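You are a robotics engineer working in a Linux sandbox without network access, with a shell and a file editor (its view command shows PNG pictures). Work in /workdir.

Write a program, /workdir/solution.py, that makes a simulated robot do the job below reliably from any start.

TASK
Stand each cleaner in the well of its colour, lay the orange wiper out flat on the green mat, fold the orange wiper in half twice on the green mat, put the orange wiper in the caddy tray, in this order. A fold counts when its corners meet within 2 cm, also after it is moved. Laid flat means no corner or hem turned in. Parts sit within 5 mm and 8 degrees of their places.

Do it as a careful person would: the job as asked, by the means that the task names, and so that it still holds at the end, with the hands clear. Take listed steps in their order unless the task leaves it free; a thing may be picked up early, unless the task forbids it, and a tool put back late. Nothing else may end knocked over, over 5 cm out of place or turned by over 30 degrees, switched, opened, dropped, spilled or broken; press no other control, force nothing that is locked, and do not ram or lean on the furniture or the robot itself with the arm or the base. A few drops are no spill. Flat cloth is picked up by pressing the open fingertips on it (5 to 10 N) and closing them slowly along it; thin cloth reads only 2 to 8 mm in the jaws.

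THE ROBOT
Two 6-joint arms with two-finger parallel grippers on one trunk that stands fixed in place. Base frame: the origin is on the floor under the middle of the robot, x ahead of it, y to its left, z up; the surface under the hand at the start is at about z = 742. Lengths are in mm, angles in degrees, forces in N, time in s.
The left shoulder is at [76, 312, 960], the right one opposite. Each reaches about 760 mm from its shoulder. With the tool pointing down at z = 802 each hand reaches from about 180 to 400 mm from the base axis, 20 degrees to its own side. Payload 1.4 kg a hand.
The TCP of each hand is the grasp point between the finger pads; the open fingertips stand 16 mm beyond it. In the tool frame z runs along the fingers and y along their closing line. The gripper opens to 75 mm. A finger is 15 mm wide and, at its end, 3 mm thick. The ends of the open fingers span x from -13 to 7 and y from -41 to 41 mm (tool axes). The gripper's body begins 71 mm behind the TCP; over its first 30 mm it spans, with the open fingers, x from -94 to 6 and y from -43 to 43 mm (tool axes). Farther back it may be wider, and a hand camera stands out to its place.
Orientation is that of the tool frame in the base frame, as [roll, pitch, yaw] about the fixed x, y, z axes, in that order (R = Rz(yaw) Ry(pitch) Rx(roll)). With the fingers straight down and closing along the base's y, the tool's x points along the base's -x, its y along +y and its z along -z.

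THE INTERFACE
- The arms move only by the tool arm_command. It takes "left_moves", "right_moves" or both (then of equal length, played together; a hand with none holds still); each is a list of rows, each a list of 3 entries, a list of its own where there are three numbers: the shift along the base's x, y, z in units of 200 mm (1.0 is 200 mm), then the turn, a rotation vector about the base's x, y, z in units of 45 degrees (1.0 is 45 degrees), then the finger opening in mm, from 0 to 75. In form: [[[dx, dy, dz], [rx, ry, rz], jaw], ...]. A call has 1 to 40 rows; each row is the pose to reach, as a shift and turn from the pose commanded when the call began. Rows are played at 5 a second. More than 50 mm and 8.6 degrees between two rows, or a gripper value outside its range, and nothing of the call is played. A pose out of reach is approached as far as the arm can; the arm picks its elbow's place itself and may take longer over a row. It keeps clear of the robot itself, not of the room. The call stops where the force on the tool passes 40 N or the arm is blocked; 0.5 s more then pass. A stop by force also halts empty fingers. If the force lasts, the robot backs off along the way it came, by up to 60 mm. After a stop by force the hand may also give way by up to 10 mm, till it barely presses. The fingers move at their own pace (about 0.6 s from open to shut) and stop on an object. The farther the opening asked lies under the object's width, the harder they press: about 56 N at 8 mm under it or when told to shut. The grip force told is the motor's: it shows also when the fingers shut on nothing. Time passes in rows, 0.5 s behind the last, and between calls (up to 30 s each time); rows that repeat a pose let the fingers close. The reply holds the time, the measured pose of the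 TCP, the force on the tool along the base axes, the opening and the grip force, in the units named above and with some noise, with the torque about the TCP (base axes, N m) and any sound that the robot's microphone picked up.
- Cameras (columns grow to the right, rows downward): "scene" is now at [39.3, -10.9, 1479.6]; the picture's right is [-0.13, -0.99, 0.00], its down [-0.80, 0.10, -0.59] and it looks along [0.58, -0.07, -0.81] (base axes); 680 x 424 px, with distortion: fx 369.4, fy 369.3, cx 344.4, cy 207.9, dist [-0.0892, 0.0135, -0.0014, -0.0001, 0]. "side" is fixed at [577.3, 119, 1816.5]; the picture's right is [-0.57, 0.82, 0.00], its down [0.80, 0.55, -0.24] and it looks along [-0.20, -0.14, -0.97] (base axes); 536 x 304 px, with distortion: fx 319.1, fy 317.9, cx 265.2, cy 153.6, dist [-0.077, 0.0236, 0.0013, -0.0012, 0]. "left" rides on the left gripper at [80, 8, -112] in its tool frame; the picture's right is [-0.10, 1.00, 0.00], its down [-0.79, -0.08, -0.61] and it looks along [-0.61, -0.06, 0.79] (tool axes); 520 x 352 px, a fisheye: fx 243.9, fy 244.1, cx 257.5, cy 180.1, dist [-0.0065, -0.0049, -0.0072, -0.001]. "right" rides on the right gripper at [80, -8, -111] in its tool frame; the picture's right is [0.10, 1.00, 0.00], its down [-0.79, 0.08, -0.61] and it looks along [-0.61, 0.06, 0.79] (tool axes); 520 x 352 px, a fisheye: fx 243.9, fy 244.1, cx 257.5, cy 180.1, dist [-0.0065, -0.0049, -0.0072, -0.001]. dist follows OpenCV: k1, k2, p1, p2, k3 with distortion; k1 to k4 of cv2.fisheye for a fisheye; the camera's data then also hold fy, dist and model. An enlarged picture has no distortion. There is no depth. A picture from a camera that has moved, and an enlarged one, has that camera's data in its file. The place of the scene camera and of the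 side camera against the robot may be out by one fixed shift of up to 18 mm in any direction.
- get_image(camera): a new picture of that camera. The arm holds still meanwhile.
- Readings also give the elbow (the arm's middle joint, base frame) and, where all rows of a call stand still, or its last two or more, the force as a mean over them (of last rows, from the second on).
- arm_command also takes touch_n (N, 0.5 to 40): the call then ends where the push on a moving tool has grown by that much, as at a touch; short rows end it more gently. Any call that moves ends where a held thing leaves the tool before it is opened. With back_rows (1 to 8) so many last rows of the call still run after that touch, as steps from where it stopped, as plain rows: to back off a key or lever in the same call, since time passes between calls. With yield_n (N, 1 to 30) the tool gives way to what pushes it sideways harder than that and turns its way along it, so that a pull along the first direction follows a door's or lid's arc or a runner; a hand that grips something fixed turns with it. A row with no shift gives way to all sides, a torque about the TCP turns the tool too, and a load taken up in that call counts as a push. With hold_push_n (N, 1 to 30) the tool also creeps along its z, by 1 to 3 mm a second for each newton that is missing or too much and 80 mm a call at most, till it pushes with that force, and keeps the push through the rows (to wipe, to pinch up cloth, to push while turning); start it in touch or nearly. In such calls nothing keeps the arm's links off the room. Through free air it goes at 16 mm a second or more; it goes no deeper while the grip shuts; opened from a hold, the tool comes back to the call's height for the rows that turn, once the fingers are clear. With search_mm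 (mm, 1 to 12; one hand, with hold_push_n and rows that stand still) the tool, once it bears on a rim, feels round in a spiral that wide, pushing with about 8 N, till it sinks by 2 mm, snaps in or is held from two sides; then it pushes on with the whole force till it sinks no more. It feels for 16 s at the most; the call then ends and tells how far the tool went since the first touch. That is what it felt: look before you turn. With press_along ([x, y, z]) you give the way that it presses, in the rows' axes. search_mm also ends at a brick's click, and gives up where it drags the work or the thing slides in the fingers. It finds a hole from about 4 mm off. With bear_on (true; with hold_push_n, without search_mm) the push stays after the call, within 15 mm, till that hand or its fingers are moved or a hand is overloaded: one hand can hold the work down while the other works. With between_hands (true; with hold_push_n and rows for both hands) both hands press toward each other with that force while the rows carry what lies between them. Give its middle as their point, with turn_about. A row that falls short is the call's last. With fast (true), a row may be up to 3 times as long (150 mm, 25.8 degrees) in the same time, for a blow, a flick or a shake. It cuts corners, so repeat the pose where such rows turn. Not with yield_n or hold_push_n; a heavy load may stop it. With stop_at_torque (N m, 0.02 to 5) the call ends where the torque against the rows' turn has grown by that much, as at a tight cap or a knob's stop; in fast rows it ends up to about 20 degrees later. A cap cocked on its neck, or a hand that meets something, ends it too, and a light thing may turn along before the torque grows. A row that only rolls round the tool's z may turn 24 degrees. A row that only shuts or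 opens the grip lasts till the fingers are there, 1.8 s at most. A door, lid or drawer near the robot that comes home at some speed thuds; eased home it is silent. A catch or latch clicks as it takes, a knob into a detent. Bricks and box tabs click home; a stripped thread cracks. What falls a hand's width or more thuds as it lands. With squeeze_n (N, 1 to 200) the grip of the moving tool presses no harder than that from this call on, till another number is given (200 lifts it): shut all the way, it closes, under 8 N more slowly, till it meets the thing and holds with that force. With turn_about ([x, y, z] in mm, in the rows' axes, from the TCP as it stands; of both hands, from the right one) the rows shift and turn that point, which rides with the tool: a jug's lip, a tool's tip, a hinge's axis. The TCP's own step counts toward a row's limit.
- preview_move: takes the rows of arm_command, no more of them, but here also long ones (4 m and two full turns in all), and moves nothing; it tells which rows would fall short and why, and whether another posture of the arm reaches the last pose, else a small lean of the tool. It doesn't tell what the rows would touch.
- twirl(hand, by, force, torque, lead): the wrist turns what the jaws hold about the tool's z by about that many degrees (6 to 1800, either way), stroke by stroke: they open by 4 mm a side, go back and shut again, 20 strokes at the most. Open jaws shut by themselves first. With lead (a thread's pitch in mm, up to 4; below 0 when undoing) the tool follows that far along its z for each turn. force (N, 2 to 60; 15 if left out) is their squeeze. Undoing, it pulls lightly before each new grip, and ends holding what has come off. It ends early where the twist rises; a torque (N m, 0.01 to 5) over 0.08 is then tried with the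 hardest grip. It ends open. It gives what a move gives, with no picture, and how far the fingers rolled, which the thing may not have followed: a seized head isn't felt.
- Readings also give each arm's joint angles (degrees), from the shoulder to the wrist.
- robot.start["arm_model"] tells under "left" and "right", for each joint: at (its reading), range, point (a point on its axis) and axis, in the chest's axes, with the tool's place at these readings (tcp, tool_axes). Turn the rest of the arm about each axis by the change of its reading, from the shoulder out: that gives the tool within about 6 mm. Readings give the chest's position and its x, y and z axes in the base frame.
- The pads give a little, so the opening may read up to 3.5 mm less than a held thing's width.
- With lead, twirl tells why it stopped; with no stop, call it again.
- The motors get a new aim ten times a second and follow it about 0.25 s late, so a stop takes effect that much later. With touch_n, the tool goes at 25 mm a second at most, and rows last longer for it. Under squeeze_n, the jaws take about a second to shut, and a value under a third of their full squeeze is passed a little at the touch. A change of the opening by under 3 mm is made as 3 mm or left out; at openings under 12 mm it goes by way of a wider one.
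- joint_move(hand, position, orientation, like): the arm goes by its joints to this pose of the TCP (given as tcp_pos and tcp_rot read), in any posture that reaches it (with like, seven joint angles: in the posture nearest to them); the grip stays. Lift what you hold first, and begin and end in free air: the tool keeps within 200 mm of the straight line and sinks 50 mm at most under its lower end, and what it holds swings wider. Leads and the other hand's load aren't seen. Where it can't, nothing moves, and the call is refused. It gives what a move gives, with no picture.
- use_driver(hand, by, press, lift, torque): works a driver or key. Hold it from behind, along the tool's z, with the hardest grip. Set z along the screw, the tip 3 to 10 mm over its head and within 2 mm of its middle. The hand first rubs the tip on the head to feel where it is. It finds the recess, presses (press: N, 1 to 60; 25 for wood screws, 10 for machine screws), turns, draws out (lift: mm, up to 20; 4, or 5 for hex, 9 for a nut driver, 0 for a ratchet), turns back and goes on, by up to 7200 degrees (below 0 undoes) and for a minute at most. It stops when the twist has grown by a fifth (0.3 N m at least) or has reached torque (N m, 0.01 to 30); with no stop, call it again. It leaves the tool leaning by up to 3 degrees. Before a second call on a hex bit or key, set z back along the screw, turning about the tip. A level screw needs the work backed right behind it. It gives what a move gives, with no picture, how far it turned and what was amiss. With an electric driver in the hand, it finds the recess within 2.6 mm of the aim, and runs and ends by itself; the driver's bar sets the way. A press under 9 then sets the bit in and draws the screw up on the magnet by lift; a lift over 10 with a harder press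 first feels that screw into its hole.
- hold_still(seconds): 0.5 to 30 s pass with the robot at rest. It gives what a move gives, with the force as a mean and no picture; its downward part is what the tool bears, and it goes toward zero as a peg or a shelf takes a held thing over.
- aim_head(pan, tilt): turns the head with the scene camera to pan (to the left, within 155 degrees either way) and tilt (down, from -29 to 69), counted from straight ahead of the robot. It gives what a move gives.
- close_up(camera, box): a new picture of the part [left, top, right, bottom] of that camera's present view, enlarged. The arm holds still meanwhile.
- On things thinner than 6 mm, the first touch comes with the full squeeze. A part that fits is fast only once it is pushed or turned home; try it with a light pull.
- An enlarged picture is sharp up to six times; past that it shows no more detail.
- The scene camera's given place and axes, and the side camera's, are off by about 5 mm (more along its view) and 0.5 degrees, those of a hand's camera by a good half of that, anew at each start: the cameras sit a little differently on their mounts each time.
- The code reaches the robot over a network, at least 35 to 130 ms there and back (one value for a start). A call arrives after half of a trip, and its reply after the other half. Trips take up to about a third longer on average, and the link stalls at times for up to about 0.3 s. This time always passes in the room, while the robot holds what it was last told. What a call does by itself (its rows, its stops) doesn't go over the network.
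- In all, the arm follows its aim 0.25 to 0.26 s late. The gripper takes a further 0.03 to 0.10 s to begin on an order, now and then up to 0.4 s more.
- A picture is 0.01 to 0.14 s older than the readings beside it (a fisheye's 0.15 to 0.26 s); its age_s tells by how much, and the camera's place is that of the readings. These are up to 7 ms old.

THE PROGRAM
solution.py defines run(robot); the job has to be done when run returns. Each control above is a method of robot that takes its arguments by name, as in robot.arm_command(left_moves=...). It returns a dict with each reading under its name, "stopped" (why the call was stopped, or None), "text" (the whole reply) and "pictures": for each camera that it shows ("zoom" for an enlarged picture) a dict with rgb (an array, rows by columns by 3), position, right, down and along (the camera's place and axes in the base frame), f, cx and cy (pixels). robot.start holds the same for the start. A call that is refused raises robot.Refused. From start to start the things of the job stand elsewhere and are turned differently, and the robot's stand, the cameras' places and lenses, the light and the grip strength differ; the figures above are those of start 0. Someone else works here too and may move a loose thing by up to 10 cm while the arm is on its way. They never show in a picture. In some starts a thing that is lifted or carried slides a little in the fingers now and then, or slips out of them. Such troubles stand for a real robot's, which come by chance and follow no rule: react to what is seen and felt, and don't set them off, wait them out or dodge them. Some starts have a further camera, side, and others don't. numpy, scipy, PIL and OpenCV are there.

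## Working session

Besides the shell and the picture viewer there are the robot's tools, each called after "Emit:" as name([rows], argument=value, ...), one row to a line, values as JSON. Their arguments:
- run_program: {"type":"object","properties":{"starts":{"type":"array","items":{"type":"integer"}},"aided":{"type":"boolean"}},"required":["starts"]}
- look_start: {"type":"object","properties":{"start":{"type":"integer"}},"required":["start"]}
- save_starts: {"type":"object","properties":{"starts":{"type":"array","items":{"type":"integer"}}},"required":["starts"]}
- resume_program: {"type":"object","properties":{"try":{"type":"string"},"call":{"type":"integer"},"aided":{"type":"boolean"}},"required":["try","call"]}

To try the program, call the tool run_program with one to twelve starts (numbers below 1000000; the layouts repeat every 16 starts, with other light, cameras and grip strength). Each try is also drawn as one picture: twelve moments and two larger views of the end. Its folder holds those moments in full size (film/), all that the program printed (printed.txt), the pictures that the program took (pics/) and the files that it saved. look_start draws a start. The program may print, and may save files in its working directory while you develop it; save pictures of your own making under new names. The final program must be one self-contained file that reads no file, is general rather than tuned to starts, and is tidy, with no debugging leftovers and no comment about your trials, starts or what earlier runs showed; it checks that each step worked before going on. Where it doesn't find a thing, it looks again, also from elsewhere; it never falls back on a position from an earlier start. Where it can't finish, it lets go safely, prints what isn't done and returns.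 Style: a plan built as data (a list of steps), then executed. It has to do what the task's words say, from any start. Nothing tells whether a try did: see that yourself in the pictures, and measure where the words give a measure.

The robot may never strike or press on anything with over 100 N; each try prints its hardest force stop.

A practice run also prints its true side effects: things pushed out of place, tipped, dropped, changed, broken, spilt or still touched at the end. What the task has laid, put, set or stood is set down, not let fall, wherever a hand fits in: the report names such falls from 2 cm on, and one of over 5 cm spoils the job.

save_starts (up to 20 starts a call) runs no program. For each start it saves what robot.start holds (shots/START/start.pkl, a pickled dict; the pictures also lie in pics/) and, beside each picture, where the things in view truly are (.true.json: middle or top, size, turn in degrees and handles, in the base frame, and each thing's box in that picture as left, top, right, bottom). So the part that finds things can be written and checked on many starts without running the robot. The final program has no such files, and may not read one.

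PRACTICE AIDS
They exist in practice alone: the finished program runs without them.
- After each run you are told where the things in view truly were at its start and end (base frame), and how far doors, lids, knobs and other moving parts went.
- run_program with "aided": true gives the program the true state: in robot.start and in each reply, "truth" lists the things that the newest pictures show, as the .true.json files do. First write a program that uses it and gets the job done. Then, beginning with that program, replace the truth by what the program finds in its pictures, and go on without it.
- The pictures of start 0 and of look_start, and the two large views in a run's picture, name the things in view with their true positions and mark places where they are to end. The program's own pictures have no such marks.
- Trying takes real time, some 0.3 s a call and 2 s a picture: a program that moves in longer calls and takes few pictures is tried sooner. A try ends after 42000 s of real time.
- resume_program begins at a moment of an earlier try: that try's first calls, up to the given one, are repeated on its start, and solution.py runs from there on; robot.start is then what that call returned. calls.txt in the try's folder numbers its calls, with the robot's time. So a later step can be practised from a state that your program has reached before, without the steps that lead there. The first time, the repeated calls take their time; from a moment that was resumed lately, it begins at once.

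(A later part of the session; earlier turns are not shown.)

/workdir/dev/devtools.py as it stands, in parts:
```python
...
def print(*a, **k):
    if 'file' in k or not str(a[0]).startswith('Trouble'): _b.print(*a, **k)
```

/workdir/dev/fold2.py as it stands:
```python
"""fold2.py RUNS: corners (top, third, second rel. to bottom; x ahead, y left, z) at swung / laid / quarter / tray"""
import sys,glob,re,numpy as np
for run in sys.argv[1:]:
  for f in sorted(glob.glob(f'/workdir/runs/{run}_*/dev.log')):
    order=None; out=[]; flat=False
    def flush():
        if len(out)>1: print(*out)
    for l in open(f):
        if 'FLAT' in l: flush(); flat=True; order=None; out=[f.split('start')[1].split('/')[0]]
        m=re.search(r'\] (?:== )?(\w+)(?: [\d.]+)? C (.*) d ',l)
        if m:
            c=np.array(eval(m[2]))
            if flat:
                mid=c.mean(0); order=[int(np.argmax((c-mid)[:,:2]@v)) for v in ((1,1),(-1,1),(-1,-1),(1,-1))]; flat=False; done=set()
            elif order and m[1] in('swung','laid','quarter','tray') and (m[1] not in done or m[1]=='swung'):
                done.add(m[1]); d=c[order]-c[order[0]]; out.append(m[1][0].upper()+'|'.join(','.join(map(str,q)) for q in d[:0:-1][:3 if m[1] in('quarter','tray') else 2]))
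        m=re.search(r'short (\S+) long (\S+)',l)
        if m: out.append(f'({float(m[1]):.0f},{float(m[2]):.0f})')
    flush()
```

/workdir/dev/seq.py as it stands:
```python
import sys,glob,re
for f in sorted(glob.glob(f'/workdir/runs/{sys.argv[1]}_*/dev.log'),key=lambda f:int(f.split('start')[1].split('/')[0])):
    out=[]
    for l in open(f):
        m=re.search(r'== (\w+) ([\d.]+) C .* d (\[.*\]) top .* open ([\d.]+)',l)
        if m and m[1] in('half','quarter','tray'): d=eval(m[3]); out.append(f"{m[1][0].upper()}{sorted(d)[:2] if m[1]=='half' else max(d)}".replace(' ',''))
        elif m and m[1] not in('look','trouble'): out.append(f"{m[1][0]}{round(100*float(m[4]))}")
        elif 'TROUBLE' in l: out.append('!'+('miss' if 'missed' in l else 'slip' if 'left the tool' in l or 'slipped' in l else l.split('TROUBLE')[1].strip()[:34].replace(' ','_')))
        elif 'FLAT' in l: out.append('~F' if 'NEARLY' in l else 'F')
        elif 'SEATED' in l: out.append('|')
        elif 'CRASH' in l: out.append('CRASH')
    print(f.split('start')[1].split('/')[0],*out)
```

Emit:
run_program(starts=[172,173,174,175,176,177,178,179,180,181,182,183], aided=true)

```text
start 172: the program ran to its end; ended at 454 s after 216 calls; force stops 0; side effects: none; picture: runs/099_start172/film.png
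truly, at the start (base frame, mm): contact cleaner can middle [498.0, 245.0, 802.0], turned 94.0 degrees; alcohol bottle middle [670.0, 160.0, 790.0], turned -174.0 degrees; swab tube middle [612.0, 35.0, 785.0], turned -156.0 degrees; grease pen middle [599.0, 335.0, 795.0], turned -63.0 degrees; orange wiper middle [363.0, -74.0, 764.0], its own corners [[449.0, -59.0, 753.0], [394.0, -117.0, 743.0], [321.0, -111.0, 773.0], [349.0, 18.0, 743.0]], 22% lying open; green mat top [360.0, -45.0, 742.0], turned 90.0 degrees; caddy tray top [294.0, 280.0, 744.0], turned 90.0 degrees; cleaning caddy middle [325.0, 280.0, 759.0], turned -90.0 degrees; black plug middle [422.0, 457.0, 746.0], turned -90.0 degrees; black lead middle [294.0, 481.0, 743.0]; black plug middle [422.0, 505.0, 746.0], turned -90.0 degrees; blue plug middle [422.0, 559.0, 746.0], turned -90.0 degrees; blue lead middle [294.0, 583.0, 743.0]; blue plug middle [422.0, 607.0, 746.0], turned -90.0 degrees
truly, at the end (base frame, mm): contact cleaner can middle [498.0, 245.0, 802.0], turned 94.0 degrees; alcohol bottle middle [670.0, 160.0, 790.0], turned -174.0 degrees; swab tube middle [612.0, 35.0, 785.0], turned -156.0 degrees; grease pen middle [599.0, 335.0, 795.0], turned -63.0 degrees; orange wiper middle [296.0, 292.0, 749.0], its own corners [[361.0, 219.0, 746.0], [371.0, 234.0, 761.0], [368.0, 212.0, 750.0], [360.0, 223.0, 748.0]], 26% lying open; green mat top [360.0, -45.0, 742.0], turned 90.0 degrees; caddy tray top [294.0, 280.0, 744.0], turned 90.0 degrees; blue work t-shirt middle [374.0, -566.0, 786.0], its own corners (two of the hem, then the upper outer ends) [[472.0, -609.0, 742.0], [440.0, -590.0, 741.0], [471.0, -526.0, 770.0], [470.0, -541.0, 744.0]], the middle of its top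 edge [315.0, -545.0, 819.0], 12% lying open; black lead middle [294.0, 481.0, 743.0]; blue lead middle [294.0, 583.0, 743.0]; black plug middle [422.0, 505.0, 746.0], turned -90.0 degrees; black plug middle [422.0, 457.0, 746.0], turned -90.0 degrees; blue plug middle [422.0, 559.0, 746.0], turned -90.0 degrees; blue plug middle [422.0, 607.0, 746.0], turned -90.0 degrees; brown lead middle [294.0, 685.0, 743.0]; brown plug middle [422.0, 661.0, 746.0], turned -90.0 degrees

start 173: the program ran to its end; ended at 378 s after 209 calls; force stops 0; side effects: none; picture: runs/099_start173/film.png
truly, at the start (base frame, mm): contact cleaner can middle [674.0, 68.0, 802.0], turned -38.0 degrees; alcohol bottle middle [613.0, 153.0, 790.0], turned 20.0 degrees; swab tube middle [512.0, 53.0, 785.0], turned 20.0 degrees; grease pen middle [504.0, 214.0, 795.0], turned -81.0 degrees; orange wiper middle [313.0, -187.0, 757.0], its own corners [[402.0, -110.0, 745.0], [382.0, -196.0, 743.0], [289.0, -248.0, 743.0], [199.0, -129.0, 743.0]], 36% lying open; green mat top [360.0, -195.0, 742.0], turned 90.0 degrees; caddy tray top [294.0, 130.0, 744.0], turned 90.0 degrees; blue lead middle [294.0, 433.0, 743.0]; brown lead middle [294.0, 535.0, 743.0]; black lead middle [294.0, 331.0, 743.0]; blue plug middle [422.0, 457.0, 746.0], turned -90.0 degrees; blue plug middle [422.0, 409.0, 746.0], turned -90.0 degrees; brown plug middle [422.0, 511.0, 746.0], turned -90.0 degrees; black plug middle [422.0, 355.0, 746.0], turned -90.0 degrees; brown plug middle [422.0, 559.0, 746.0], turned -90.0 degrees; black plug middle [422.0, 307.0, 746.0], turned -90.0 degrees
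truly, at the end (base frame, mm): contact cleaner can middle [674.0, 68.0, 802.0], turned -38.0 degrees; alcohol bottle middle [613.0, 153.0, 790.0], turned 20.0 degrees; swab tube middle [512.0, 53.0, 785.0], turned 20.0 degrees; grease pen middle [504.0, 214.0, 795.0], turned -81.0 degrees; orange wiper middle [281.0, 127.0, 748.0], its own corners [[330.0, 43.0, 746.0], [326.0, 45.0, 745.0], [335.0, 41.0, 752.0], [333.0, 41.0, 748.0]], 26% lying open; green mat top [360.0, -195.0, 742.0], turned 90.0 degrees; caddy tray top [294.0, 130.0, 744.0], turned 90.0 degrees; brown lead middle [294.0, 535.0, 743.0]; blue lead middle [294.0, 433.0, 743.0]; brown plug middle [422.0, 511.0, 746.0], turned -90.0 degrees; blue plug middle [422.0, 457.0, 746.0], turned -90.0 degrees; brown plug middle [422.0, 559.0, 746.0], turned -90.0 degrees; blue plug middle [422.0, 409.0, 746.0], turned -90.0 degrees; black lead middle [294.0, 331.0, 743.0]; black plug middle [422.0, 355.0, 746.0], turned -90.0 degrees; blue work t-shirt middle [374.0, -716.0, 786.0], its own corners (two of the hem, then the upper outer ends) [[473.0, -759.0, 742.0], [440.0, -740.0, 741.0], [471.0, -676.0, 770.0], [470.0, -691.0, 744.0]], the middle of its top edge [315.0, -695.0, 819.0], 12% lying open

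start 174: the program ran to its end; ended at 530 s after 279 calls; force stops 1, the hardest at 51 N; side effects: none; picture: runs/099_start174/film.png
truly, at the start (base frame, mm): contact cleaner can middle [682.0, 131.0, 802.0], turned 47.0 degrees; alcohol bottle middle [740.0, 215.0, 790.0], turned 22.0 degrees; swab tube middle [551.0, 196.0, 785.0], turned 41.0 degrees; grease pen middle [540.0, 322.0, 795.0], turned -89.0 degrees; orange wiper middle [376.0, -100.0, 767.0], its own corners [[460.0, -80.0, 743.0], [405.0, -141.0, 743.0], [326.0, -117.0, 778.0], [401.0, -23.0, 752.0]], 18% lying open; green mat top [410.0, -95.0, 742.0], turned 90.0 degrees; caddy tray top [344.0, 230.0, 744.0], turned 90.0 degrees; blue lead middle [344.0, 533.0, 743.0]; black lead middle [344.0, 431.0, 743.0]; brown lead middle [344.0, 635.0, 743.0]; blue plug middle [472.0, 509.0, 746.0], turned -90.0 degrees; black plug middle [472.0, 455.0, 746.0], turned -90.0 degrees; blue plug middle [472.0, 557.0, 746.0], turned -90.0 degrees; black plug middle [472.0, 407.0, 746.0], turned -90.0 degrees; brown plug middle [472.0, 611.0, 746.0], turned -90.0 degrees; cleaning caddy middle [375.0, 230.0, 759.0], turned -90.0 degrees
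truly, at the end (base frame, mm): contact cleaner can middle [682.0, 131.0, 802.0], turned 47.0 degrees; alcohol bottle middle [740.0, 215.0, 790.0], turned 22.0 degrees; swab tube middle [551.0, 196.0, 785.0], turned 41.0 degrees; grease pen middle [540.0, 322.0, 795.0], turned -89.0 degrees; orange wiper middle [350.0, 245.0, 749.0], its own corners [[419.0, 170.0, 757.0], [415.0, 175.0, 754.0], [419.0, 175.0, 745.0], [416.0, 182.0, 756.0]], 26% lying open; green mat top [410.0, -95.0, 742.0], turned 90.0 degrees; caddy tray top [344.0, 230.0, 744.0], turned 90.0 degrees; black lead middle [344.0, 431.0, 743.0]; blue lead middle [344.0, 533.0, 743.0]; blue work t-shirt middle [424.0, -616.0, 786.0], its own corners (two of the hem, then the upper outer ends) [[522.0, -659.0, 742.0], [490.0, -640.0, 741.0], [521.0, -576.0, 770.0], [520.0, -590.0, 744.0]], the middle of its top edge [365.0, -595.0, 819.0], 12% lying open; black plug middle [472.0, 455.0, 746.0], turned -90.0 degrees; brown lead middle [344.0, 635.0, 743.0]; blue plug middle [472.0, 509.0, 746.0], turned -90.0 degrees; black plug middle [472.0, 407.0, 746.0], turned -90.0 degrees; blue plug middle [472.0, 557.0, 746.0], turned -90.0 degrees; brown plug middle [472.0, 611.0, 746.0], turned -90.0 degrees

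start 175: the program ran to its end; ended at 374 s after 194 calls; force stops 0; side effects: none; picture: runs/099_start175/film.png
truly, at the start (base frame, mm): contact cleaner can middle [671.0, -37.0, 802.0], turned -24.0 degrees; alcohol bottle middle [626.0, 198.0, 790.0], turned -37.0 degrees; swab tube middle [544.0, 137.0, 785.0], turned -111.0 degrees; grease pen middle [565.0, 224.0, 795.0], turned -104.0 degrees; orange wiper middle [406.0, -109.0, 761.0], its own corners [[489.0, -46.0, 745.0], [456.0, -137.0, 743.0], [335.0, -127.0, 743.0], [428.0, -26.0, 774.0]], 23% lying open; green mat top [410.0, -145.0, 742.0], turned 90.0 degrees; caddy tray top [344.0, 180.0, 744.0], turned 90.0 degrees; blue lead middle [344.0, 483.0, 743.0]; black lead middle [344.0, 381.0, 743.0]; brown lead middle [344.0, 585.0, 743.0]; blue plug middle [472.0, 459.0, 746.0], turned -90.0 degrees; blue plug middle [472.0, 507.0, 746.0], turned -90.0 degrees; black plug middle [472.0, 405.0, 746.0], turned -90.0 degrees; brown plug middle [472.0, 561.0, 746.0], turned -90.0 degrees; black plug middle [472.0, 357.0, 746.0], turned -90.0 degrees; brown plug middle [472.0, 609.0, 746.0], turned -90.0 degrees
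truly, at the end (base frame, mm): contact cleaner can middle [671.0, -37.0, 802.0], turned -24.0 degrees; alcohol bottle middle [626.0, 198.0, 790.0], turned -37.0 degrees; swab tube middle [544.0, 137.0, 785.0], turned -111.0 degrees; grease pen middle [565.0, 224.0, 795.0], turned -104.0 degrees; orange wiper middle [354.0, 199.0, 749.0], its own corners [[437.0, 144.0, 745.0], [434.0, 144.0, 746.0], [434.0, 135.0, 750.0], [432.0, 145.0, 754.0]], 25% lying open; green mat top [410.0, -145.0, 742.0], turned 90.0 degrees; caddy tray top [344.0, 180.0, 744.0], turned 90.0 degrees; blue lead middle [344.0, 483.0, 743.0]; black lead middle [344.0, 381.0, 743.0]; brown lead middle [344.0, 585.0, 743.0]; blue plug middle [472.0, 459.0, 746.0], turned -90.0 degrees; blue plug middle [472.0, 507.0, 746.0], turned -90.0 degrees; blue work t-shirt middle [424.0, -666.0, 786.0], its own corners (two of the hem, then the upper outer ends) [[523.0, -709.0, 742.0], [490.0, -690.0, 741.0], [521.0, -626.0, 770.0], [520.0, -640.0, 744.0]], the middle of its top edge [365.0, -645.0, 819.0], 12% lying open; black plug middle [472.0, 405.0, 746.0], turned -90.0 degrees; brown plug middle [472.0, 561.0, 746.0], turned -90.0 degrees; black plug middle [472.0, 357.0, 746.0], turned -90.0 degrees

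start 176: the program ran to its end; ended at 895 s after 418 calls; force stops 0; side effects: none; picture: runs/099_start176/film.png
truly, at the start (base frame, mm): contact cleaner can middle [615.0, 213.0, 802.0], turned 18.0 degrees; alcohol bottle middle [652.0, 84.0, 790.0], turned 108.0 degrees; swab tube middle [548.0, 140.0, 785.0], turned -62.0 degrees; grease pen middle [538.0, 192.0, 795.0], turned -80.0 degrees; orange wiper middle [439.0, -210.0, 762.0], its own corners [[526.0, -153.0, 743.0], [497.0, -240.0, 743.0], [386.0, -220.0, 743.0], [422.0, -128.0, 752.0]], 26% lying open; green mat top [410.0, -145.0, 742.0], turned 90.0 degrees; caddy tray top [344.0, 180.0, 744.0], turned 90.0 degrees; cleaning caddy middle [375.0, 180.0, 759.0], turned -90.0 degrees; black lead middle [344.0, 381.0, 743.0]; black plug middle [472.0, 357.0, 746.0], turned -90.0 degrees; black plug middle [472.0, 405.0, 746.0], turned -90.0 degrees; blue lead middle [344.0, 483.0, 743.0]; blue plug middle [472.0, 459.0, 746.0], turned -90.0 degrees; blue plug middle [472.0, 507.0, 746.0], turned -90.0 degrees; brown plug middle [472.0, 561.0, 746.0], turned -90.0 degrees; brown lead middle [344.0, 585.0, 743.0]
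truly, at the end (base frame, mm): contact cleaner can middle [615.0, 213.0, 802.0], turned 18.0 degrees; alcohol bottle middle [652.0, 84.0, 790.0], turned 108.0 degrees; swab tube middle [548.0, 140.0, 785.0], turned -62.0 degrees; grease pen middle [538.0, 192.0, 795.0], turned -80.0 degrees; orange wiper middle [427.0, -88.0, 748.0], its own corners [[557.0, -230.0, 754.0], [537.0, 39.0, 752.0], [310.0, 45.0, 743.0], [317.0, -209.0, 763.0]], 80% lying open; green mat top [410.0, -145.0, 742.0], turned 90.0 degrees; caddy tray top [344.0, 180.0, 744.0], turned 90.0 degrees; blue lead middle [344.0, 483.0, 743.0]; brown lead middle [344.0, 585.0, 743.0]; black lead middle [344.0, 381.0, 743.0]; blue plug middle [472.0, 507.0, 746.0], turned -90.0 degrees; blue plug middle [472.0, 459.0, 746.0], turned -90.0 degrees; blue work t-shirt middle [424.0, -666.0, 786.0], its own corners (two of the hem, then the upper outer ends) [[523.0, -709.0, 742.0], [490.0, -690.0, 741.0], [521.0, -626.0, 770.0], [520.0, -640.0, 744.0]], the middle of its top edge [365.0, -645.0, 819.0], 12% lying open; brown plug middle [472.0, 561.0, 746.0], turned -90.0 degrees; black plug middle [472.0, 405.0, 746.0], turned -90.0 degrees; brown plug middle [472.0, 609.0, 746.0], turned -90.0 degrees
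CRASH

start 177: the program ran to its end; ended at 556 s after 286 calls; force stops 0; side effects: none; picture: runs/099_start177/film.png
truly, at the start (base frame, mm): contact cleaner can middle [619.0, -45.0, 802.0], turned 47.0 degrees; alcohol bottle middle [634.0, 82.0, 790.0], turned 151.0 degrees; swab tube middle [627.0, -135.0, 785.0], turned 178.0 degrees; grease pen middle [486.0, 128.0, 795.0], turned -60.0 degrees; orange wiper middle [339.0, -208.0, 759.0], its own corners [[448.0, -200.0, 746.0], [380.0, -253.0, 743.0], [254.0, -195.0, 745.0], [343.0, -118.0, 757.0]], 27% lying open; green mat top [360.0, -245.0, 742.0], turned 90.0 degrees; caddy tray top [294.0, 80.0, 744.0], turned 90.0 degrees; blue lead middle [294.0, 383.0, 743.0]; brown lead middle [294.0, 485.0, 743.0]; blue plug middle [422.0, 407.0, 746.0], turned -90.0 degrees; brown plug middle [422.0, 461.0, 746.0], turned -90.0 degrees; blue plug middle [422.0, 359.0, 746.0], turned -90.0 degrees; black lead middle [294.0, 281.0, 743.0]; brown plug middle [422.0, 509.0, 746.0], turned -90.0 degrees; black plug middle [422.0, 305.0, 746.0], turned -90.0 degrees; black plug middle [422.0, 257.0, 746.0], turned -90.0 degrees
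truly, at the end (base frame, mm): contact cleaner can middle [619.0, -45.0, 802.0], turned 47.0 degrees; alcohol bottle middle [634.0, 82.0, 790.0], turned 151.0 degrees; swab tube middle [627.0, -135.0, 785.0], turned 178.0 degrees; grease pen middle [486.0, 128.0, 795.0], turned -60.0 degrees; orange wiper middle [268.0, 88.0, 750.0], its own corners [[299.0, -4.0, 746.0], [299.0, -4.0, 758.0], [301.0, -3.0, 758.0], [297.0, -2.0, 745.0]], 24% lying open; green mat top [360.0, -245.0, 742.0], turned 90.0 degrees; caddy tray top [294.0, 80.0, 744.0], turned 90.0 degrees; brown lead middle [294.0, 485.0, 743.0]; brown plug middle [422.0, 509.0, 746.0], turned -90.0 degrees; blue lead middle [294.0, 383.0, 743.0]; brown plug middle [422.0, 461.0, 746.0], turned -90.0 degrees; blue plug middle [422.0, 407.0, 746.0], turned -90.0 degrees; blue plug middle [422.0, 359.0, 746.0], turned -90.0 degrees; black lead middle [294.0, 281.0, 743.0]; black plug middle [422.0, 305.0, 746.0], turned -90.0 degrees; blue work t-shirt middle [374.0, -766.0, 786.0], its own corners (two of the hem, then the upper outer ends) [[472.0, -809.0, 742.0], [440.0, -790.0, 741.0], [470.0, -726.0, 770.0], [470.0, -741.0, 744.0]], the middle of its top edge [315.0, -745.0, 819.0], 12% lying open

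start 178: the program ran to its end; ended at 861 s after 419 calls; force stops 0; side effects: none; picture: runs/099_start178/film.png
truly, at the start (base frame, mm): contact cleaner can middle [621.0, 71.0, 802.0], turned 49.0 degrees; alcohol bottle middle [662.0, -186.0, 790.0], turned -121.0 degrees; swab tube middle [610.0, -21.0, 785.0], turned -82.0 degrees; grease pen middle [540.0, 108.0, 795.0], turned -113.0 degrees; orange wiper middle [430.0, -224.0, 759.0], its own corners [[546.0, -219.0, 745.0], [480.0, -278.0, 743.0], [341.0, -205.0, 744.0], [394.0, -110.0, 752.0]], 30% lying open; green mat top [410.0, -245.0, 742.0], turned 90.0 degrees; caddy tray top [344.0, 80.0, 744.0], turned 90.0 degrees; blue lead middle [344.0, 383.0, 743.0]; brown lead middle [344.0, 485.0, 743.0]; black lead middle [344.0, 281.0, 743.0]; blue plug middle [472.0, 407.0, 746.0], turned -90.0 degrees; brown plug middle [472.0, 461.0, 746.0], turned -90.0 degrees; blue plug middle [472.0, 359.0, 746.0], turned -90.0 degrees; brown plug middle [472.0, 509.0, 746.0], turned -90.0 degrees; black plug middle [472.0, 305.0, 746.0], turned -90.0 degrees; black plug middle [472.0, 257.0, 746.0], turned -90.0 degrees
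truly, at the end (base frame, mm): contact cleaner can middle [621.0, 71.0, 802.0], turned 49.0 degrees; alcohol bottle middle [662.0, -186.0, 790.0], turned -121.0 degrees; swab tube middle [610.0, -21.0, 785.0], turned -82.0 degrees; grease pen middle [540.0, 108.0, 795.0], turned -113.0 degrees; orange wiper middle [341.0, -148.0, 749.0], its own corners [[295.0, -75.0, 743.0], [262.0, -95.0, 743.0], [264.0, -81.0, 743.0], [275.0, -121.0, 749.0]], 27% lying open; green mat top [410.0, -245.0, 742.0], turned 90.0 degrees; caddy tray top [344.0, 80.0, 744.0], turned 90.0 degrees; brown lead middle [344.0, 485.0, 743.0]; blue lead middle [344.0, 383.0, 743.0]; brown plug middle [472.0, 461.0, 746.0], turned -90.0 degrees; brown plug middle [472.0, 509.0, 746.0], turned -90.0 degrees; blue plug middle [472.0, 407.0, 746.0], turned -90.0 degrees; black lead middle [344.0, 281.0, 743.0]; blue plug middle [472.0, 359.0, 746.0], turned -90.0 degrees; black plug middle [472.0, 305.0, 746.0], turned -90.0 degrees; blue work t-shirt middle [424.0, -766.0, 786.0], its own corners (two of the hem, then the upper outer ends) [[522.0, -809.0, 742.0], [490.0, -790.0, 741.0], [520.0, -726.0, 770.0], [520.0, -741.0, 744.0]], the middle of its top edge [365.0, -745.0, 819.0], 12% lying open

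start 179: the program ran to its end; ended at 499 s after 252 calls; force stops 0; side effects: none; picture: runs/099_start179/film.png
truly, at the start (base frame, mm): contact cleaner can middle [503.0, 42.0, 802.0], turned 78.0 degrees; alcohol bottle middle [603.0, 73.0, 790.0], turned 135.0 degrees; swab tube middle [517.0, 160.0, 785.0], turned -176.0 degrees; grease pen middle [502.0, 112.0, 795.0], turned -76.0 degrees; orange wiper middle [415.0, -214.0, 759.0], its own corners [[509.0, -150.0, 743.0], [478.0, -241.0, 743.0], [357.0, -245.0, 743.0], [383.0, -133.0, 766.0]], 29% lying open; green mat top [360.0, -195.0, 742.0], turned 90.0 degrees; caddy tray top [294.0, 130.0, 744.0], turned 90.0 degrees; blue lead middle [294.0, 433.0, 743.0]; brown lead middle [294.0, 535.0, 743.0]; black lead middle [294.0, 331.0, 743.0]; blue plug middle [422.0, 457.0, 746.0], turned -90.0 degrees; blue plug middle [422.0, 409.0, 746.0], turned -90.0 degrees; brown plug middle [422.0, 511.0, 746.0], turned -90.0 degrees; black plug middle [422.0, 355.0, 746.0], turned -90.0 degrees; brown plug middle [422.0, 559.0, 746.0], turned -90.0 degrees; black plug middle [422.0, 307.0, 746.0], turned -90.0 degrees
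truly, at the end (base frame, mm): contact cleaner can middle [581.0, 28.0, 762.0], turned 79.0 degrees; alcohol bottle middle [603.0, 73.0, 790.0], turned 135.0 degrees; swab tube middle [517.0, 160.0, 785.0], turned -176.0 degrees; grease pen middle [502.0, 112.0, 795.0], turned -76.0 degrees; orange wiper middle [286.0, 132.0, 748.0], its own corners [[339.0, 50.0, 752.0], [336.0, 52.0, 745.0], [346.0, 52.0, 756.0], [344.0, 52.0, 755.0]], 26% lying open; green mat top [360.0, -195.0, 742.0], turned 90.0 degrees; caddy tray top [294.0, 130.0, 744.0], turned 90.0 degrees; brown lead middle [294.0, 535.0, 743.0]; blue lead middle [294.0, 433.0, 743.0]; brown plug middle [422.0, 511.0, 746.0], turned -90.0 degrees; blue plug middle [422.0, 457.0, 746.0], turned -90.0 degrees; brown plug middle [422.0, 559.0, 746.0], turned -90.0 degrees; blue plug middle [422.0, 409.0, 746.0], turned -90.0 degrees; black lead middle [294.0, 331.0, 743.0]; black plug middle [422.0, 355.0, 746.0], turned -90.0 degrees; blue work t-shirt middle [374.0, -716.0, 786.0], its own corners (two of the hem, then the upper outer ends) [[473.0, -759.0, 742.0], [440.0, -740.0, 741.0], [471.0, -676.0, 770.0], [470.0, -691.0, 744.0]], the middle of its top edge [315.0, -695.0, 819.0], 12% lying open

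start 180: the program ran to its end; ended at 853 s after 415 calls; force stops 0; side effects: none; picture: runs/099_start180/film.png
truly, at the start (base frame, mm): contact cleaner can middle [597.0, 49.0, 802.0], turned 171.0 degrees; alcohol bottle middle [563.0, 124.0, 790.0], turned -55.0 degrees; swab tube middle [652.0, 206.0, 785.0], turned 133.0 degrees; grease pen middle [546.0, 229.0, 795.0], turned -71.0 degrees; orange wiper middle [374.0, -259.0, 764.0], its own corners [[440.0, -171.0, 743.0], [433.0, -275.0, 743.0], [349.0, -303.0, 743.0], [384.0, -199.0, 774.0]], 25% lying open; green mat top [360.0, -195.0, 742.0], turned 90.0 degrees; caddy tray top [294.0, 130.0, 744.0], turned 90.0 degrees; blue lead middle [294.0, 433.0, 743.0]; brown lead middle [294.0, 535.0, 743.0]; black lead middle [294.0, 331.0, 743.0]; blue plug middle [422.0, 457.0, 746.0], turned -90.0 degrees; blue plug middle [422.0, 409.0, 746.0], turned -90.0 degrees; brown plug middle [422.0, 511.0, 746.0], turned -90.0 degrees; black plug middle [422.0, 355.0, 746.0], turned -90.0 degrees; brown plug middle [422.0, 559.0, 746.0], turned -90.0 degrees; black plug middle [422.0, 307.0, 746.0], turned -90.0 degrees
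truly, at the end (base frame, mm): contact cleaner can middle [597.0, 49.0, 802.0], turned 171.0 degrees; alcohol bottle middle [563.0, 124.0, 790.0], turned -55.0 degrees; swab tube middle [652.0, 206.0, 785.0], turned 133.0 degrees; grease pen middle [546.0, 229.0, 795.0], turned -71.0 degrees; orange wiper middle [390.0, -156.0, 744.0], its own corners [[246.0, -302.0, 743.0], [253.0, -12.0, 743.0], [533.0, -9.0, 751.0], [537.0, -296.0, 743.0]], 97% lying open; green mat top [360.0, -195.0, 742.0], turned 90.0 degrees; caddy tray top [294.0, 130.0, 744.0], turned 90.0 degrees; brown lead middle [294.0, 535.0, 743.0]; blue lead middle [294.0, 433.0, 743.0]; brown plug middle [422.0, 511.0, 746.0], turned -90.0 degrees; blue plug middle [422.0, 457.0, 746.0], turned -90.0 degrees; brown plug middle [422.0, 559.0, 746.0], turned -90.0 degrees; blue plug middle [422.0, 409.0, 746.0], turned -90.0 degrees; black lead middle [294.0, 331.0, 743.0]; black plug middle [422.0, 355.0, 746.0], turned -90.0 degrees; blue work t-shirt middle [374.0, -716.0, 786.0], its own corners (two of the hem, then the upper outer ends) [[472.0, -759.0, 742.0], [440.0, -740.0, 741.0], [470.0, -676.0, 770.0], [470.0, -691.0, 744.0]], the middle of its top edge [315.0, -695.0, 819.0], 12% lying open
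CRASH

start 181: the program ran to its end; ended at 402 s after 197 calls; force stops 0; side effects: none; picture: runs/099_start181/film.png
truly, at the start (base frame, mm): contact cleaner can middle [640.0, 18.0, 802.0], turned 154.0 degrees; alcohol bottle middle [683.0, 240.0, 790.0], turned -113.0 degrees; swab tube middle [545.0, 165.0, 785.0], turned 22.0 degrees; grease pen middle [657.0, 171.0, 795.0], turned -68.0 degrees; orange wiper middle [361.0, -152.0, 758.0], its own corners [[442.0, -71.0, 743.0], [426.0, -159.0, 743.0], [303.0, -197.0, 743.0], [318.0, -79.0, 757.0]], 27% lying open; green mat top [410.0, -145.0, 742.0], turned 90.0 degrees; caddy tray top [344.0, 180.0, 744.0], turned 90.0 degrees; cleaning caddy middle [375.0, 180.0, 759.0], turned -90.0 degrees; black lead middle [344.0, 381.0, 743.0]; black plug middle [472.0, 357.0, 746.0], turned -90.0 degrees; black plug middle [472.0, 405.0, 746.0], turned -90.0 degrees; blue lead middle [344.0, 483.0, 743.0]; blue plug middle [472.0, 459.0, 746.0], turned -90.0 degrees; blue plug middle [472.0, 507.0, 746.0], turned -90.0 degrees; brown plug middle [472.0, 561.0, 746.0], turned -90.0 degrees; brown lead middle [344.0, 585.0, 743.0]
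truly, at the end (base frame, mm): contact cleaner can middle [640.0, 18.0, 802.0], turned 154.0 degrees; alcohol bottle middle [683.0, 240.0, 790.0], turned -113.0 degrees; swab tube middle [545.0, 165.0, 785.0], turned 22.0 degrees; grease pen middle [657.0, 171.0, 795.0], turned -68.0 degrees; orange wiper middle [338.0, 191.0, 748.0], its own corners [[401.0, 115.0, 748.0], [403.0, 116.0, 745.0], [402.0, 117.0, 753.0], [401.0, 114.0, 752.0]], 26% lying open; green mat top [410.0, -145.0, 742.0], turned 90.0 degrees; caddy tray top [344.0, 180.0, 744.0], turned 90.0 degrees; blue lead middle [344.0, 483.0, 743.0]; black lead middle [344.0, 381.0, 743.0]; brown lead middle [344.0, 585.0, 743.0]; blue plug middle [472.0, 459.0, 746.0], turned -90.0 degrees; blue plug middle [472.0, 507.0, 746.0], turned -90.0 degrees; blue work t-shirt middle [424.0, -666.0, 786.0], its own corners (two of the hem, then the upper outer ends) [[523.0, -709.0, 742.0], [490.0, -690.0, 741.0], [521.0, -626.0, 770.0], [520.0, -640.0, 744.0]], the middle of its top edge [365.0, -645.0, 819.0], 12% lying open; black plug middle [472.0, 405.0, 746.0], turned -90.0 degrees; brown plug middle [472.0, 561.0, 746.0], turned -90.0 degrees; black plug middle [472.0, 357.0, 746.0], turned -90.0 degrees

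start 182: the program ran to its end; ended at 566 s after 276 calls; force stops 0; side effects: none; picture: runs/099_start182/film.png
truly, at the start (base frame, mm): contact cleaner can middle [587.0, 210.0, 802.0], turned 2.0 degrees; alcohol bottle middle [613.0, 109.0, 790.0], turned 24.0 degrees; swab tube middle [500.0, 162.0, 785.0], turned -124.0 degrees; grease pen middle [533.0, 257.0, 795.0], turned -83.0 degrees; orange wiper middle [363.0, -131.0, 758.0], its own corners [[467.0, -79.0, 747.0], [430.0, -154.0, 743.0], [305.0, -154.0, 743.0], [248.0, -85.0, 743.0]], 30% lying open; green mat top [360.0, -145.0, 742.0], turned 90.0 degrees; caddy tray top [294.0, 180.0, 744.0], turned 90.0 degrees; blue lead middle [294.0, 483.0, 743.0]; black lead middle [294.0, 381.0, 743.0]; brown lead middle [294.0, 585.0, 743.0]; blue plug middle [422.0, 459.0, 746.0], turned -90.0 degrees; blue plug middle [422.0, 507.0, 746.0], turned -90.0 degrees; black plug middle [422.0, 405.0, 746.0], turned -90.0 degrees; brown plug middle [422.0, 561.0, 746.0], turned -90.0 degrees; black plug middle [422.0, 357.0, 746.0], turned -90.0 degrees; brown plug middle [422.0, 609.0, 746.0], turned -90.0 degrees
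truly, at the end (base frame, mm): contact cleaner can middle [587.0, 210.0, 802.0], turned 2.0 degrees; alcohol bottle middle [613.0, 109.0, 790.0], turned 24.0 degrees; swab tube middle [500.0, 162.0, 785.0], turned -124.0 degrees; grease pen middle [533.0, 257.0, 795.0], turned -83.0 degrees; orange wiper middle [286.0, 191.0, 748.0], its own corners [[347.0, 113.0, 746.0], [347.0, 114.0, 745.0], [350.0, 114.0, 753.0], [346.0, 113.0, 748.0]], 26% lying open; green mat top [360.0, -145.0, 742.0], turned 90.0 degrees; caddy tray top [294.0, 180.0, 744.0], turned 90.0 degrees; blue lead middle [294.0, 483.0, 743.0]; brown lead middle [294.0, 585.0, 743.0]; black lead middle [294.0, 381.0, 743.0]; blue plug middle [422.0, 507.0, 746.0], turned -90.0 degrees; blue plug middle [422.0, 459.0, 746.0], turned -90.0 degrees; brown plug middle [422.0, 561.0, 746.0], turned -90.0 degrees; blue work t-shirt middle [374.0, -666.0, 786.0], its own corners (two of the hem, then the upper outer ends) [[473.0, -709.0, 742.0], [440.0, -690.0, 741.0], [471.0, -626.0, 770.0], [470.0, -641.0, 744.0]], the middle of its top edge [315.0, -645.0, 819.0], 12% lying open; black plug middle [422.0, 405.0, 746.0], turned -90.0 degrees; brown plug middle [422.0, 609.0, 746.0], turned -90.0 degrees

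start 183: the program ran to its end; ended at 848 s after 389 calls; force stops 0; side effects: none; picture: runs/099_start183/film.png
truly, at the start (base frame, mm): contact cleaner can middle [645.0, 68.0, 802.0], turned -102.0 degrees; alcohol bottle middle [666.0, 194.0, 790.0], turned 33.0 degrees; swab tube middle [633.0, 260.0, 785.0], turned -95.0 degrees; grease pen middle [547.0, 226.0, 795.0], turned -104.0 degrees; orange wiper middle [417.0, -175.0, 760.0], its own corners [[520.0, -158.0, 743.0], [464.0, -223.0, 743.0], [378.0, -210.0, 743.0], [403.0, -65.0, 752.0]], 25% lying open; green mat top [410.0, -145.0, 742.0], turned 90.0 degrees; caddy tray top [344.0, 180.0, 744.0], turned 90.0 degrees; blue lead middle [344.0, 483.0, 743.0]; black lead middle [344.0, 381.0, 743.0]; brown lead middle [344.0, 585.0, 743.0]; blue plug middle [472.0, 459.0, 746.0], turned -90.0 degrees; blue plug middle [472.0, 507.0, 746.0], turned -90.0 degrees; black plug middle [472.0, 405.0, 746.0], turned -90.0 degrees; brown plug middle [472.0, 561.0, 746.0], turned -90.0 degrees; black plug middle [472.0, 357.0, 746.0], turned -90.0 degrees; brown plug middle [472.0, 609.0, 746.0], turned -90.0 degrees
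truly, at the end (base frame, mm): contact cleaner can middle [645.0, 68.0, 802.0], turned -102.0 degrees; alcohol bottle middle [666.0, 194.0, 790.0], turned 33.0 degrees; swab tube middle [633.0, 260.0, 785.0], turned -95.0 degrees; grease pen middle [547.0, 226.0, 795.0], turned -104.0 degrees; orange wiper middle [358.0, -389.0, 753.0], its own corners [[300.0, -393.0, 754.0], [351.0, -298.0, 776.0], [370.0, -249.0, 756.0], [310.0, -394.0, 741.0]], 26% lying open; green mat top [410.0, -145.0, 742.0], turned 90.0 degrees; caddy tray top [344.0, 180.0, 744.0], turned 90.0 degrees; blue lead middle [344.0, 483.0, 743.0]; black lead middle [344.0, 381.0, 743.0]; brown lead middle [344.0, 585.0, 743.0]; blue plug middle [472.0, 459.0, 746.0], turned -90.0 degrees; blue plug middle [472.0, 507.0, 746.0], turned -90.0 degrees; black plug middle [472.0, 405.0, 746.0], turned -90.0 degrees; brown plug middle [472.0, 561.0, 746.0], turned -90.0 degrees; blue work t-shirt middle [424.0, -666.0, 786.0], its own corners (two of the hem, then the upper outer ends) [[523.0, -709.0, 742.0], [490.0, -690.0, 741.0], [521.0, -626.0, 770.0], [520.0, -640.0, 744.0]], the middle of its top edge [365.0, -645.0, 819.0], 12% lying open; black plug middle [472.0, 357.0, 746.0], turned -90.0 degrees
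CRASH
```

```bash
cd /workdir/dev; python seq.py 099 | sed -E 's/( ![a-z_:]+)\1+/\1*/g'; python fold1.py 099 | cut -c1-230; python fold2.py 099 | cut -c1-250; cat > regrip.py <<'E'
import sys,glob,re,numpy as np
for run in sys.argv[1:]:
  for f in sorted(glob.glob(f'/workdir/runs/{run}_*/dev.log')):
    out=[]
    for l in open(f):
        m=re.search(r'REGRIP (\S+)',l)
        if m: rg=float(m[1])
        m=re.search(r'\[(\d+) t\d+\] == (\w+) (\S+) C (.*) d .* open (\S+)',l)
        if m: out=[]
        if m and (m[2] in ('lay','stroke') and float(m[5])>0.9):
            c=np.array(eval(m[4])); mid=c.mean(0); k=[np.argmax((c-mid)[:,:2]@d) for d in ([-1,-1],[1,-1],[1,1],[-1,1])]; c=c[k]
            out=[f.split('start')[1].split('/')[0],m[1],m[2][0],m[5],m[3],f'rg{rg}' if m[2]=='lay' else '', 'h',str((c[:,2]-743).tolist()).replace(' ',''),'L',str(np.linalg.norm((c-np.roll(c,-1,0))[:,:2],axis=1).astype(int).tolist()).replace(' ','')]
        m=re.search(r'sides .* cuts \[(.*)\]',l)
        if m and out: out+=['cut',str([round(float(x)) for x in m[1].split()]).replace(' ','')]
        m=re.search(r'CURLS \[(.*)\]',l)
        if m and out: print('\n',*out,'curl',str([round(float(x)) for x in m[1].split()]).replace(' ',''),end=''); out=[]
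        if 'FLAT' in l: print(' FLAT',end='')
E
python regrip.py 099
```

```text
172 d24 d39 !miss l38 l70 l97 F H[8,9] s28 Q20 T24
173 d36 l78 l98 s98 l98 F H[4,6] s29 Q14 T12
174 d31 d49 l97 s96 l98 !a_hand_has_met_something:_stopped_ F H[13,26] l85 l96 F H[5,13] s28 Q14 T13
175 d33 l55 l74 l97 F H[5,7] s29 Q13 T10
176 d29 d44 l78 l97 s97 l98 l100 s99 F H[3,17] s29 Q19 l31 d33 d42 l41 d26 d35 l48 l62 l80 CRASH
177 d42 d47 l73 l98 s97 s97 l98 s97 l99 s99 F H[7,10] s28 Q19 T13
178 d39 l68 l98 l96 s97 l97 F H[2,11] s28 Q21 l42 l63 l67 l75 l95 l97 s96 F H[35,40] s29 Q50 !time_limit
179 d33 l66 l92 s93 l92 s91 l97 s97 F H[9,9] s28 Q17 T14
180 d28 d33 l60 l58 l81 l94 s95 l97 l97 s97 F H[5,9] s29 Q15 T11 T11 d25 d32 d50 l75 !miss l97 CRASH
181 d31 d48 l53 l85 l98 F H[2,10] s28 Q10 T8
182 d42 l40 l48 l53 !slip l99 l99 F H[4,12] s29 Q12 T8
183 d45 l71 l97 l87 l96 s96 l89 l97 F H[4,36] s30 Q35 d40 l47 l41 !a_move_ended_early:_the_left_hand_* d26 CRASH
099/172 rdx+2 ldx+2 l[-134, 140] r[-134, 134] (-2, -8, -1) (0, -7, 6) 0.492 [147.4 288.2 146.  303.7] [ 7.9  7.9  0.3 11.1]
099/173 rdx+6 ldx-1 l[-132, 136] r[-127, 132] (-4, 2, 0) (-2, 6, 1) 0.516 [152.6 298.1 151.6 297.5] [ 4.  11.3  0.9  5.8]
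099/174 ldx-2 rdx-0 l[-138, 122] r[-131, 130] (-13, -22, 5) (3, -13, 0) 0.513 [153.6 289.5 150.3 312.1] [ 9.7  6.5  1.2 21.2]
099/174 ldx+1 rdx+4 l[-134, 137] r[-127, 134] (0, -10, 9) (-1, -5, 2) 0.502 [151.2 285.5 149.3 302.7] [ 6.8  3.   1.5 11.1]
099/175 rdx+4 ldx-0 l[-129, 139] r[-128, 136] (1, -5, 2) (4, -6, 0) 0.498 [147.3 292.4 148.1 301.2] [ 7.2 10.1  1.1  5.6]
099/176 ldx+1 rdx+1 l[-128, 135] r[-135, 132] (-2, 2, 1) (4, 10, 14) 0.496 [151.8 287.6 148.1 297.6] [5.6 4.3 1.  9. ]
099/177 ldx+2 rdx+3 l[-130, 133] r[-135, 132] (-10, -1, 0) (1, 7, 2) 0.501 [151.4 297.2 146.8 294.5] [ 3.9 12.3  1.7  3.8]
099/178 ldx+4 rdx+3 l[-132, 140] r[-128, 133] (-3, -5, 10) (-2, 1, 1) 0.507 [148.  296.1 152.9 301. ] [ 1.6 10.4  1.2 15.7]
099/178 ldx-0 rdx+4 l[-115, 157] r[-129, 130] (33, 13, 5) (5, 32, 25) 0.520 [149.3 299.4 154.1 304.6] [ 4.4  9.5  1.2 11.2]
099/179 ldx-3 rdx-1 l[-130, 132] r[-131, 127] (-9, 3, 3) (-2, 9, 1) 0.503 [152.1 296.3 146.5 295.4] [3.8 9.1 1.5 2.6]
099/180 ldx+1 rdx-0 l[-134, 137] r[-131, 136] (-9, 2, 0) (-4, 3, 2) 0.509 [150.6 297.2 150.7 297. ] [4.3 9.9 1.8 3.7]
099/181 ldx+1 rdx+3 l[-129, 139] r[-126, 134] (-2, -2, 10) (0, 1, 2) 0.496 [153.4 289.9 146.5 294.9] [ 5.8 12.3  1.2  6.8]
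099/182 rdx+0 ldx-1 l[-133, 136] r[-134, 133] (-1, 4, 1) (4, 6, 10) 0.499 [147.3 297.6 147.8 295.4] [3.  8.2 1.9 4.8]
099/183 ldx+1 rdx+9 l[-136, 138] r[-141, 117] (0, 4, 0) (-34, 12, 0) 0.521 [163.4 291.7 146.1 307.1] [13.6  3.2  1.  10.4]
172 S-22,-34,8|-23,-23,-4 (11,-24) L-12,-9,12|-12,2,0 Q-13,-10,12|-12,2,0|-1,-7,0 T10,15,15|7,-7,4|-1,4,2
173 S-37,-37,3|-35,-41,0 (25,-41) L-9,10,6|-8,7,2 Q-9,10,6|-8,7,2|-5,3,1 T9,-4,7|7,-4,3|4,-2,1
174 S-26,-43,6|-29,-30,0 (17,-33) L-6,-1,8|-7,10,7 Q-6,-1,8|-7,10,8|2,1,5 T-3,7,11|0,-5,12|-4,0,9
175 S-32,-42,4|-30,-28,0 (24,-28) L-7,-7,9|-5,2,4 Q-7,-8,9|-5,2,4|0,-5,1 T-5,1,9|-3,-9,5|-3,0,1
176 S-35,-33,11|-33,-44,0 (21,-36) L-14,3,13|-12,-9,0 Q-13,3,14|-11,-9,0|-1,4,1
177 S-32,-37,12|-30,-41,9 (17,-39) L-12,10,12|-11,6,9 Q-12,10,12|-11,6,9|-7,1,1 T4,-1,13|2,-2,13|2,-2,1
178 S-34,-47,1|-30,-37,1 (13,-39) L-20,-2,6|-16,5,5 Q-21,-2,6|-16,4,5|-3,-1,1
178 S-13,-26,0|7,-67,5 (13,-39) L1,13,0|13,-26,6 Q2,14,0|13,-26,6|33,20,0
179 S-39,-29,8|-36,-36,4 (27,-32) L-11,7,11|-9,-2,7 Q-11,5,12|-10,-2,9|-5,4,1 T10,0,11|8,0,10|3,-2,7
180 S-41,-48,5|-39,-50,0 (28,-50) L-11,7,9|-9,6,3 Q-10,7,9|-9,5,3|-7,3,1 T7,-4,8|5,-5,3|3,-4,1
181 S-31,-38,3|-31,-40,1 (23,-38) L-3,7,7|-4,4,5 Q-2,6,8|-3,4,6|-1,1,3 T-1,1,8|-2,-2,7|-2,-1,3
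182 S-28,-25,4|-23,-28,0 (19,-29) L-5,9,8|-1,4,3 Q-5,8,8|-1,4,3|-1,5,1 T3,0,8|-1,-1,3|0,-1,1
183 S-29,-27,14|-55,-38,3 (49,-51) L23,26,10|-8,22,9 Q23,25,10|-8,22,9|3,5,0

 172 144 l 0.97 0.967 rg1.8 h [8,7,0,0] L [292,286,294,287] curl [16,20,13,32] FLAT
 173 95 l 0.98 0.990 rg1.7 h [24,0,8,0] L [288,285,292,282] curl [28,18,16,28]
 173 108 s 0.98 0.988  h [15,0,8,0] L [290,285,292,287] curl [25,61,35,58]
 173 136 l 0.98 0.995 rg1.5 h [0,11,17,0] L [290,285,283,294] curl [48,66,5,68] FLAT
 174 79 l 0.97 0.970 rg0.0 h [5,13,13,0] L [276,266,283,291] curl [4,15,9,8]
 174 92 s 0.96 0.970  h [5,13,9,0] L [276,271,290,291] curl [4,13,9,8]
 174 116 l 0.98 0.987 rg0.0 h [0,0,10,1] L [291,284,289,289] curl [5,6,4,3] FLAT
 174 211 l 0.96 0.964 rg2.6 h [0,2,8,8] L [297,272,290,292] curl [4,9,18,3] FLAT
 175 124 l 0.97 0.976 rg1.5 h [0,4,13,0] L [293,286,291,292] curl [6,5,27,6] FLAT
 176 103 l 0.97 0.952 rg1.5 h [12,12,25,0] L [277,262,270,270] curl [6,74,30,58]
 176 124 s 0.97 0.956  h [12,11,18,-2] L [277,274,286,288] curl [8,15,20,6]
 176 155 l 0.98 0.985 rg1.7 h [0,0,9,0] L [283,282,291,285] curl [11,15,7,6]
 176 185 l 1.0 0.973 rg1.9 h [9,6,19,-1] L [283,280,281,286] curl [12,28,41,34]
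 176 196 s 0.99 0.966  h [10,6,19,-1] L [288,280,281,288] curl [15,21,42,4] FLAT
 177 103 l 0.98 0.973 rg1.5 h [0,2,19,-2] L [291,263,258,278] curl [10,5,5,7]
 177 121 s 0.97 0.964  h [0,2,27,-2] L [289,272,271,278] curl [5,6,8,23]
 177 132 s 0.97 0.962  h [0,2,28,-2] L [289,272,279,278] curl [1,7,18,22]
 177 162 l 0.98 0.963 rg1.9 h [0,15,5,0] L [282,262,296,287] curl [3,12,46,22]
 177 173 s 0.97 0.964  h [0,15,5,0] L [282,263,295,295] curl [12,8,24,25]
 177 201 l 0.99 0.988 rg0.0 h [0,14,20,0] L [285,283,280,290] curl [6,16,12,30]
 177 214 s 0.99 0.981  h [0,14,19,0] L [285,279,279,290] curl [18,7,39,19] FLAT
 178 91 l 0.98 0.990 rg1.8 h [0,0,10,12] L [295,293,284,291] curl [3,3,5,14]
 178 116 l 0.96 0.961 rg0.0 h [1,19,0,-1] L [281,268,264,295] curl [6,16,18,32]
 178 127 s 0.97 0.970  h [1,19,0,-1] L [281,269,287,295] curl [5,15,7,18]
 178 155 l 0.97 0.976 rg1.8 h [0,0,12,10] L [295,291,283,285] curl [1,3,8,6] FLAT
 178 333 l 0.95 0.946 rg2.4 h [1,0,10,0] L [283,270,287,290] curl [6,12,2,5]
 178 357 l 0.97 0.967 rg0.0 h [17,0,18,0] L [288,282,277,282] curl [18,6,12,10]
 178 368 s 0.96 0.963  h [17,0,15,0] L [288,285,282,282] curl [21,5,12,10] FLAT
 179 169 l 0.97 0.965 rg1.5 h [0,1,15,2] L [288,280,282,289] curl [15,10,14,35]
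 179 181 s 0.97 0.961  h [0,1,15,2] L [290,280,282,293] curl [7,19,10,17] FLAT
 180 150 l 0.94 0.933 rg0.0 h [0,0,16,-1] L [279,285,268,289] curl [15,10,24,14]
 180 168 s 0.95 0.942  h [0,0,15,-2] L [279,285,272,294] curl [18,14,24,3]
 180 196 l 0.97 0.952 rg1.6 h [0,0,8,0] L [294,283,268,272] curl [15,4,6,18]
 180 222 l 0.97 0.982 rg0.0 h [0,14,15,0] L [283,286,272,298] curl [5,17,71,28]
 180 236 s 0.97 0.982  h [0,14,17,0] L [283,285,277,298] curl [22,15,17,20] FLAT
 180 412 l 0.97 0.980 rg1.6 h [0,0,8,0] L [291,287,280,290] curl [20,15,7,10]
 181 127 l 0.98 0.977 rg1.9 h [0,0,11,7] L [296,285,287,295] curl [30,15,45,8] FLAT
 182 171 l 0.99 0.979 rg1.9 h [6,0,12,2] L [291,290,289,291] curl [8,5,7,13]
 182 201 l 0.99 0.967 rg1.9 h [9,0,14,0] L [292,278,288,294] curl [10,5,14,6] FLAT
 183 101 l 0.97 0.972 rg1.9 h [0,10,8,0] L [280,295,295,284] curl [19,14,31,12]
 183 154 l 0.96 0.968 rg1.5 h [0,7,11,0] L [288,287,271,275] curl [18,6,20,36]
 183 166 s 0.96 0.968  h [0,7,11,0] L [288,287,270,276] curl [9,5,23,24]
 183 216 l 0.97 0.972 rg1.7 h [0,6,8,0] L [293,284,289,285] curl [10,8,10,32] FLAT
```

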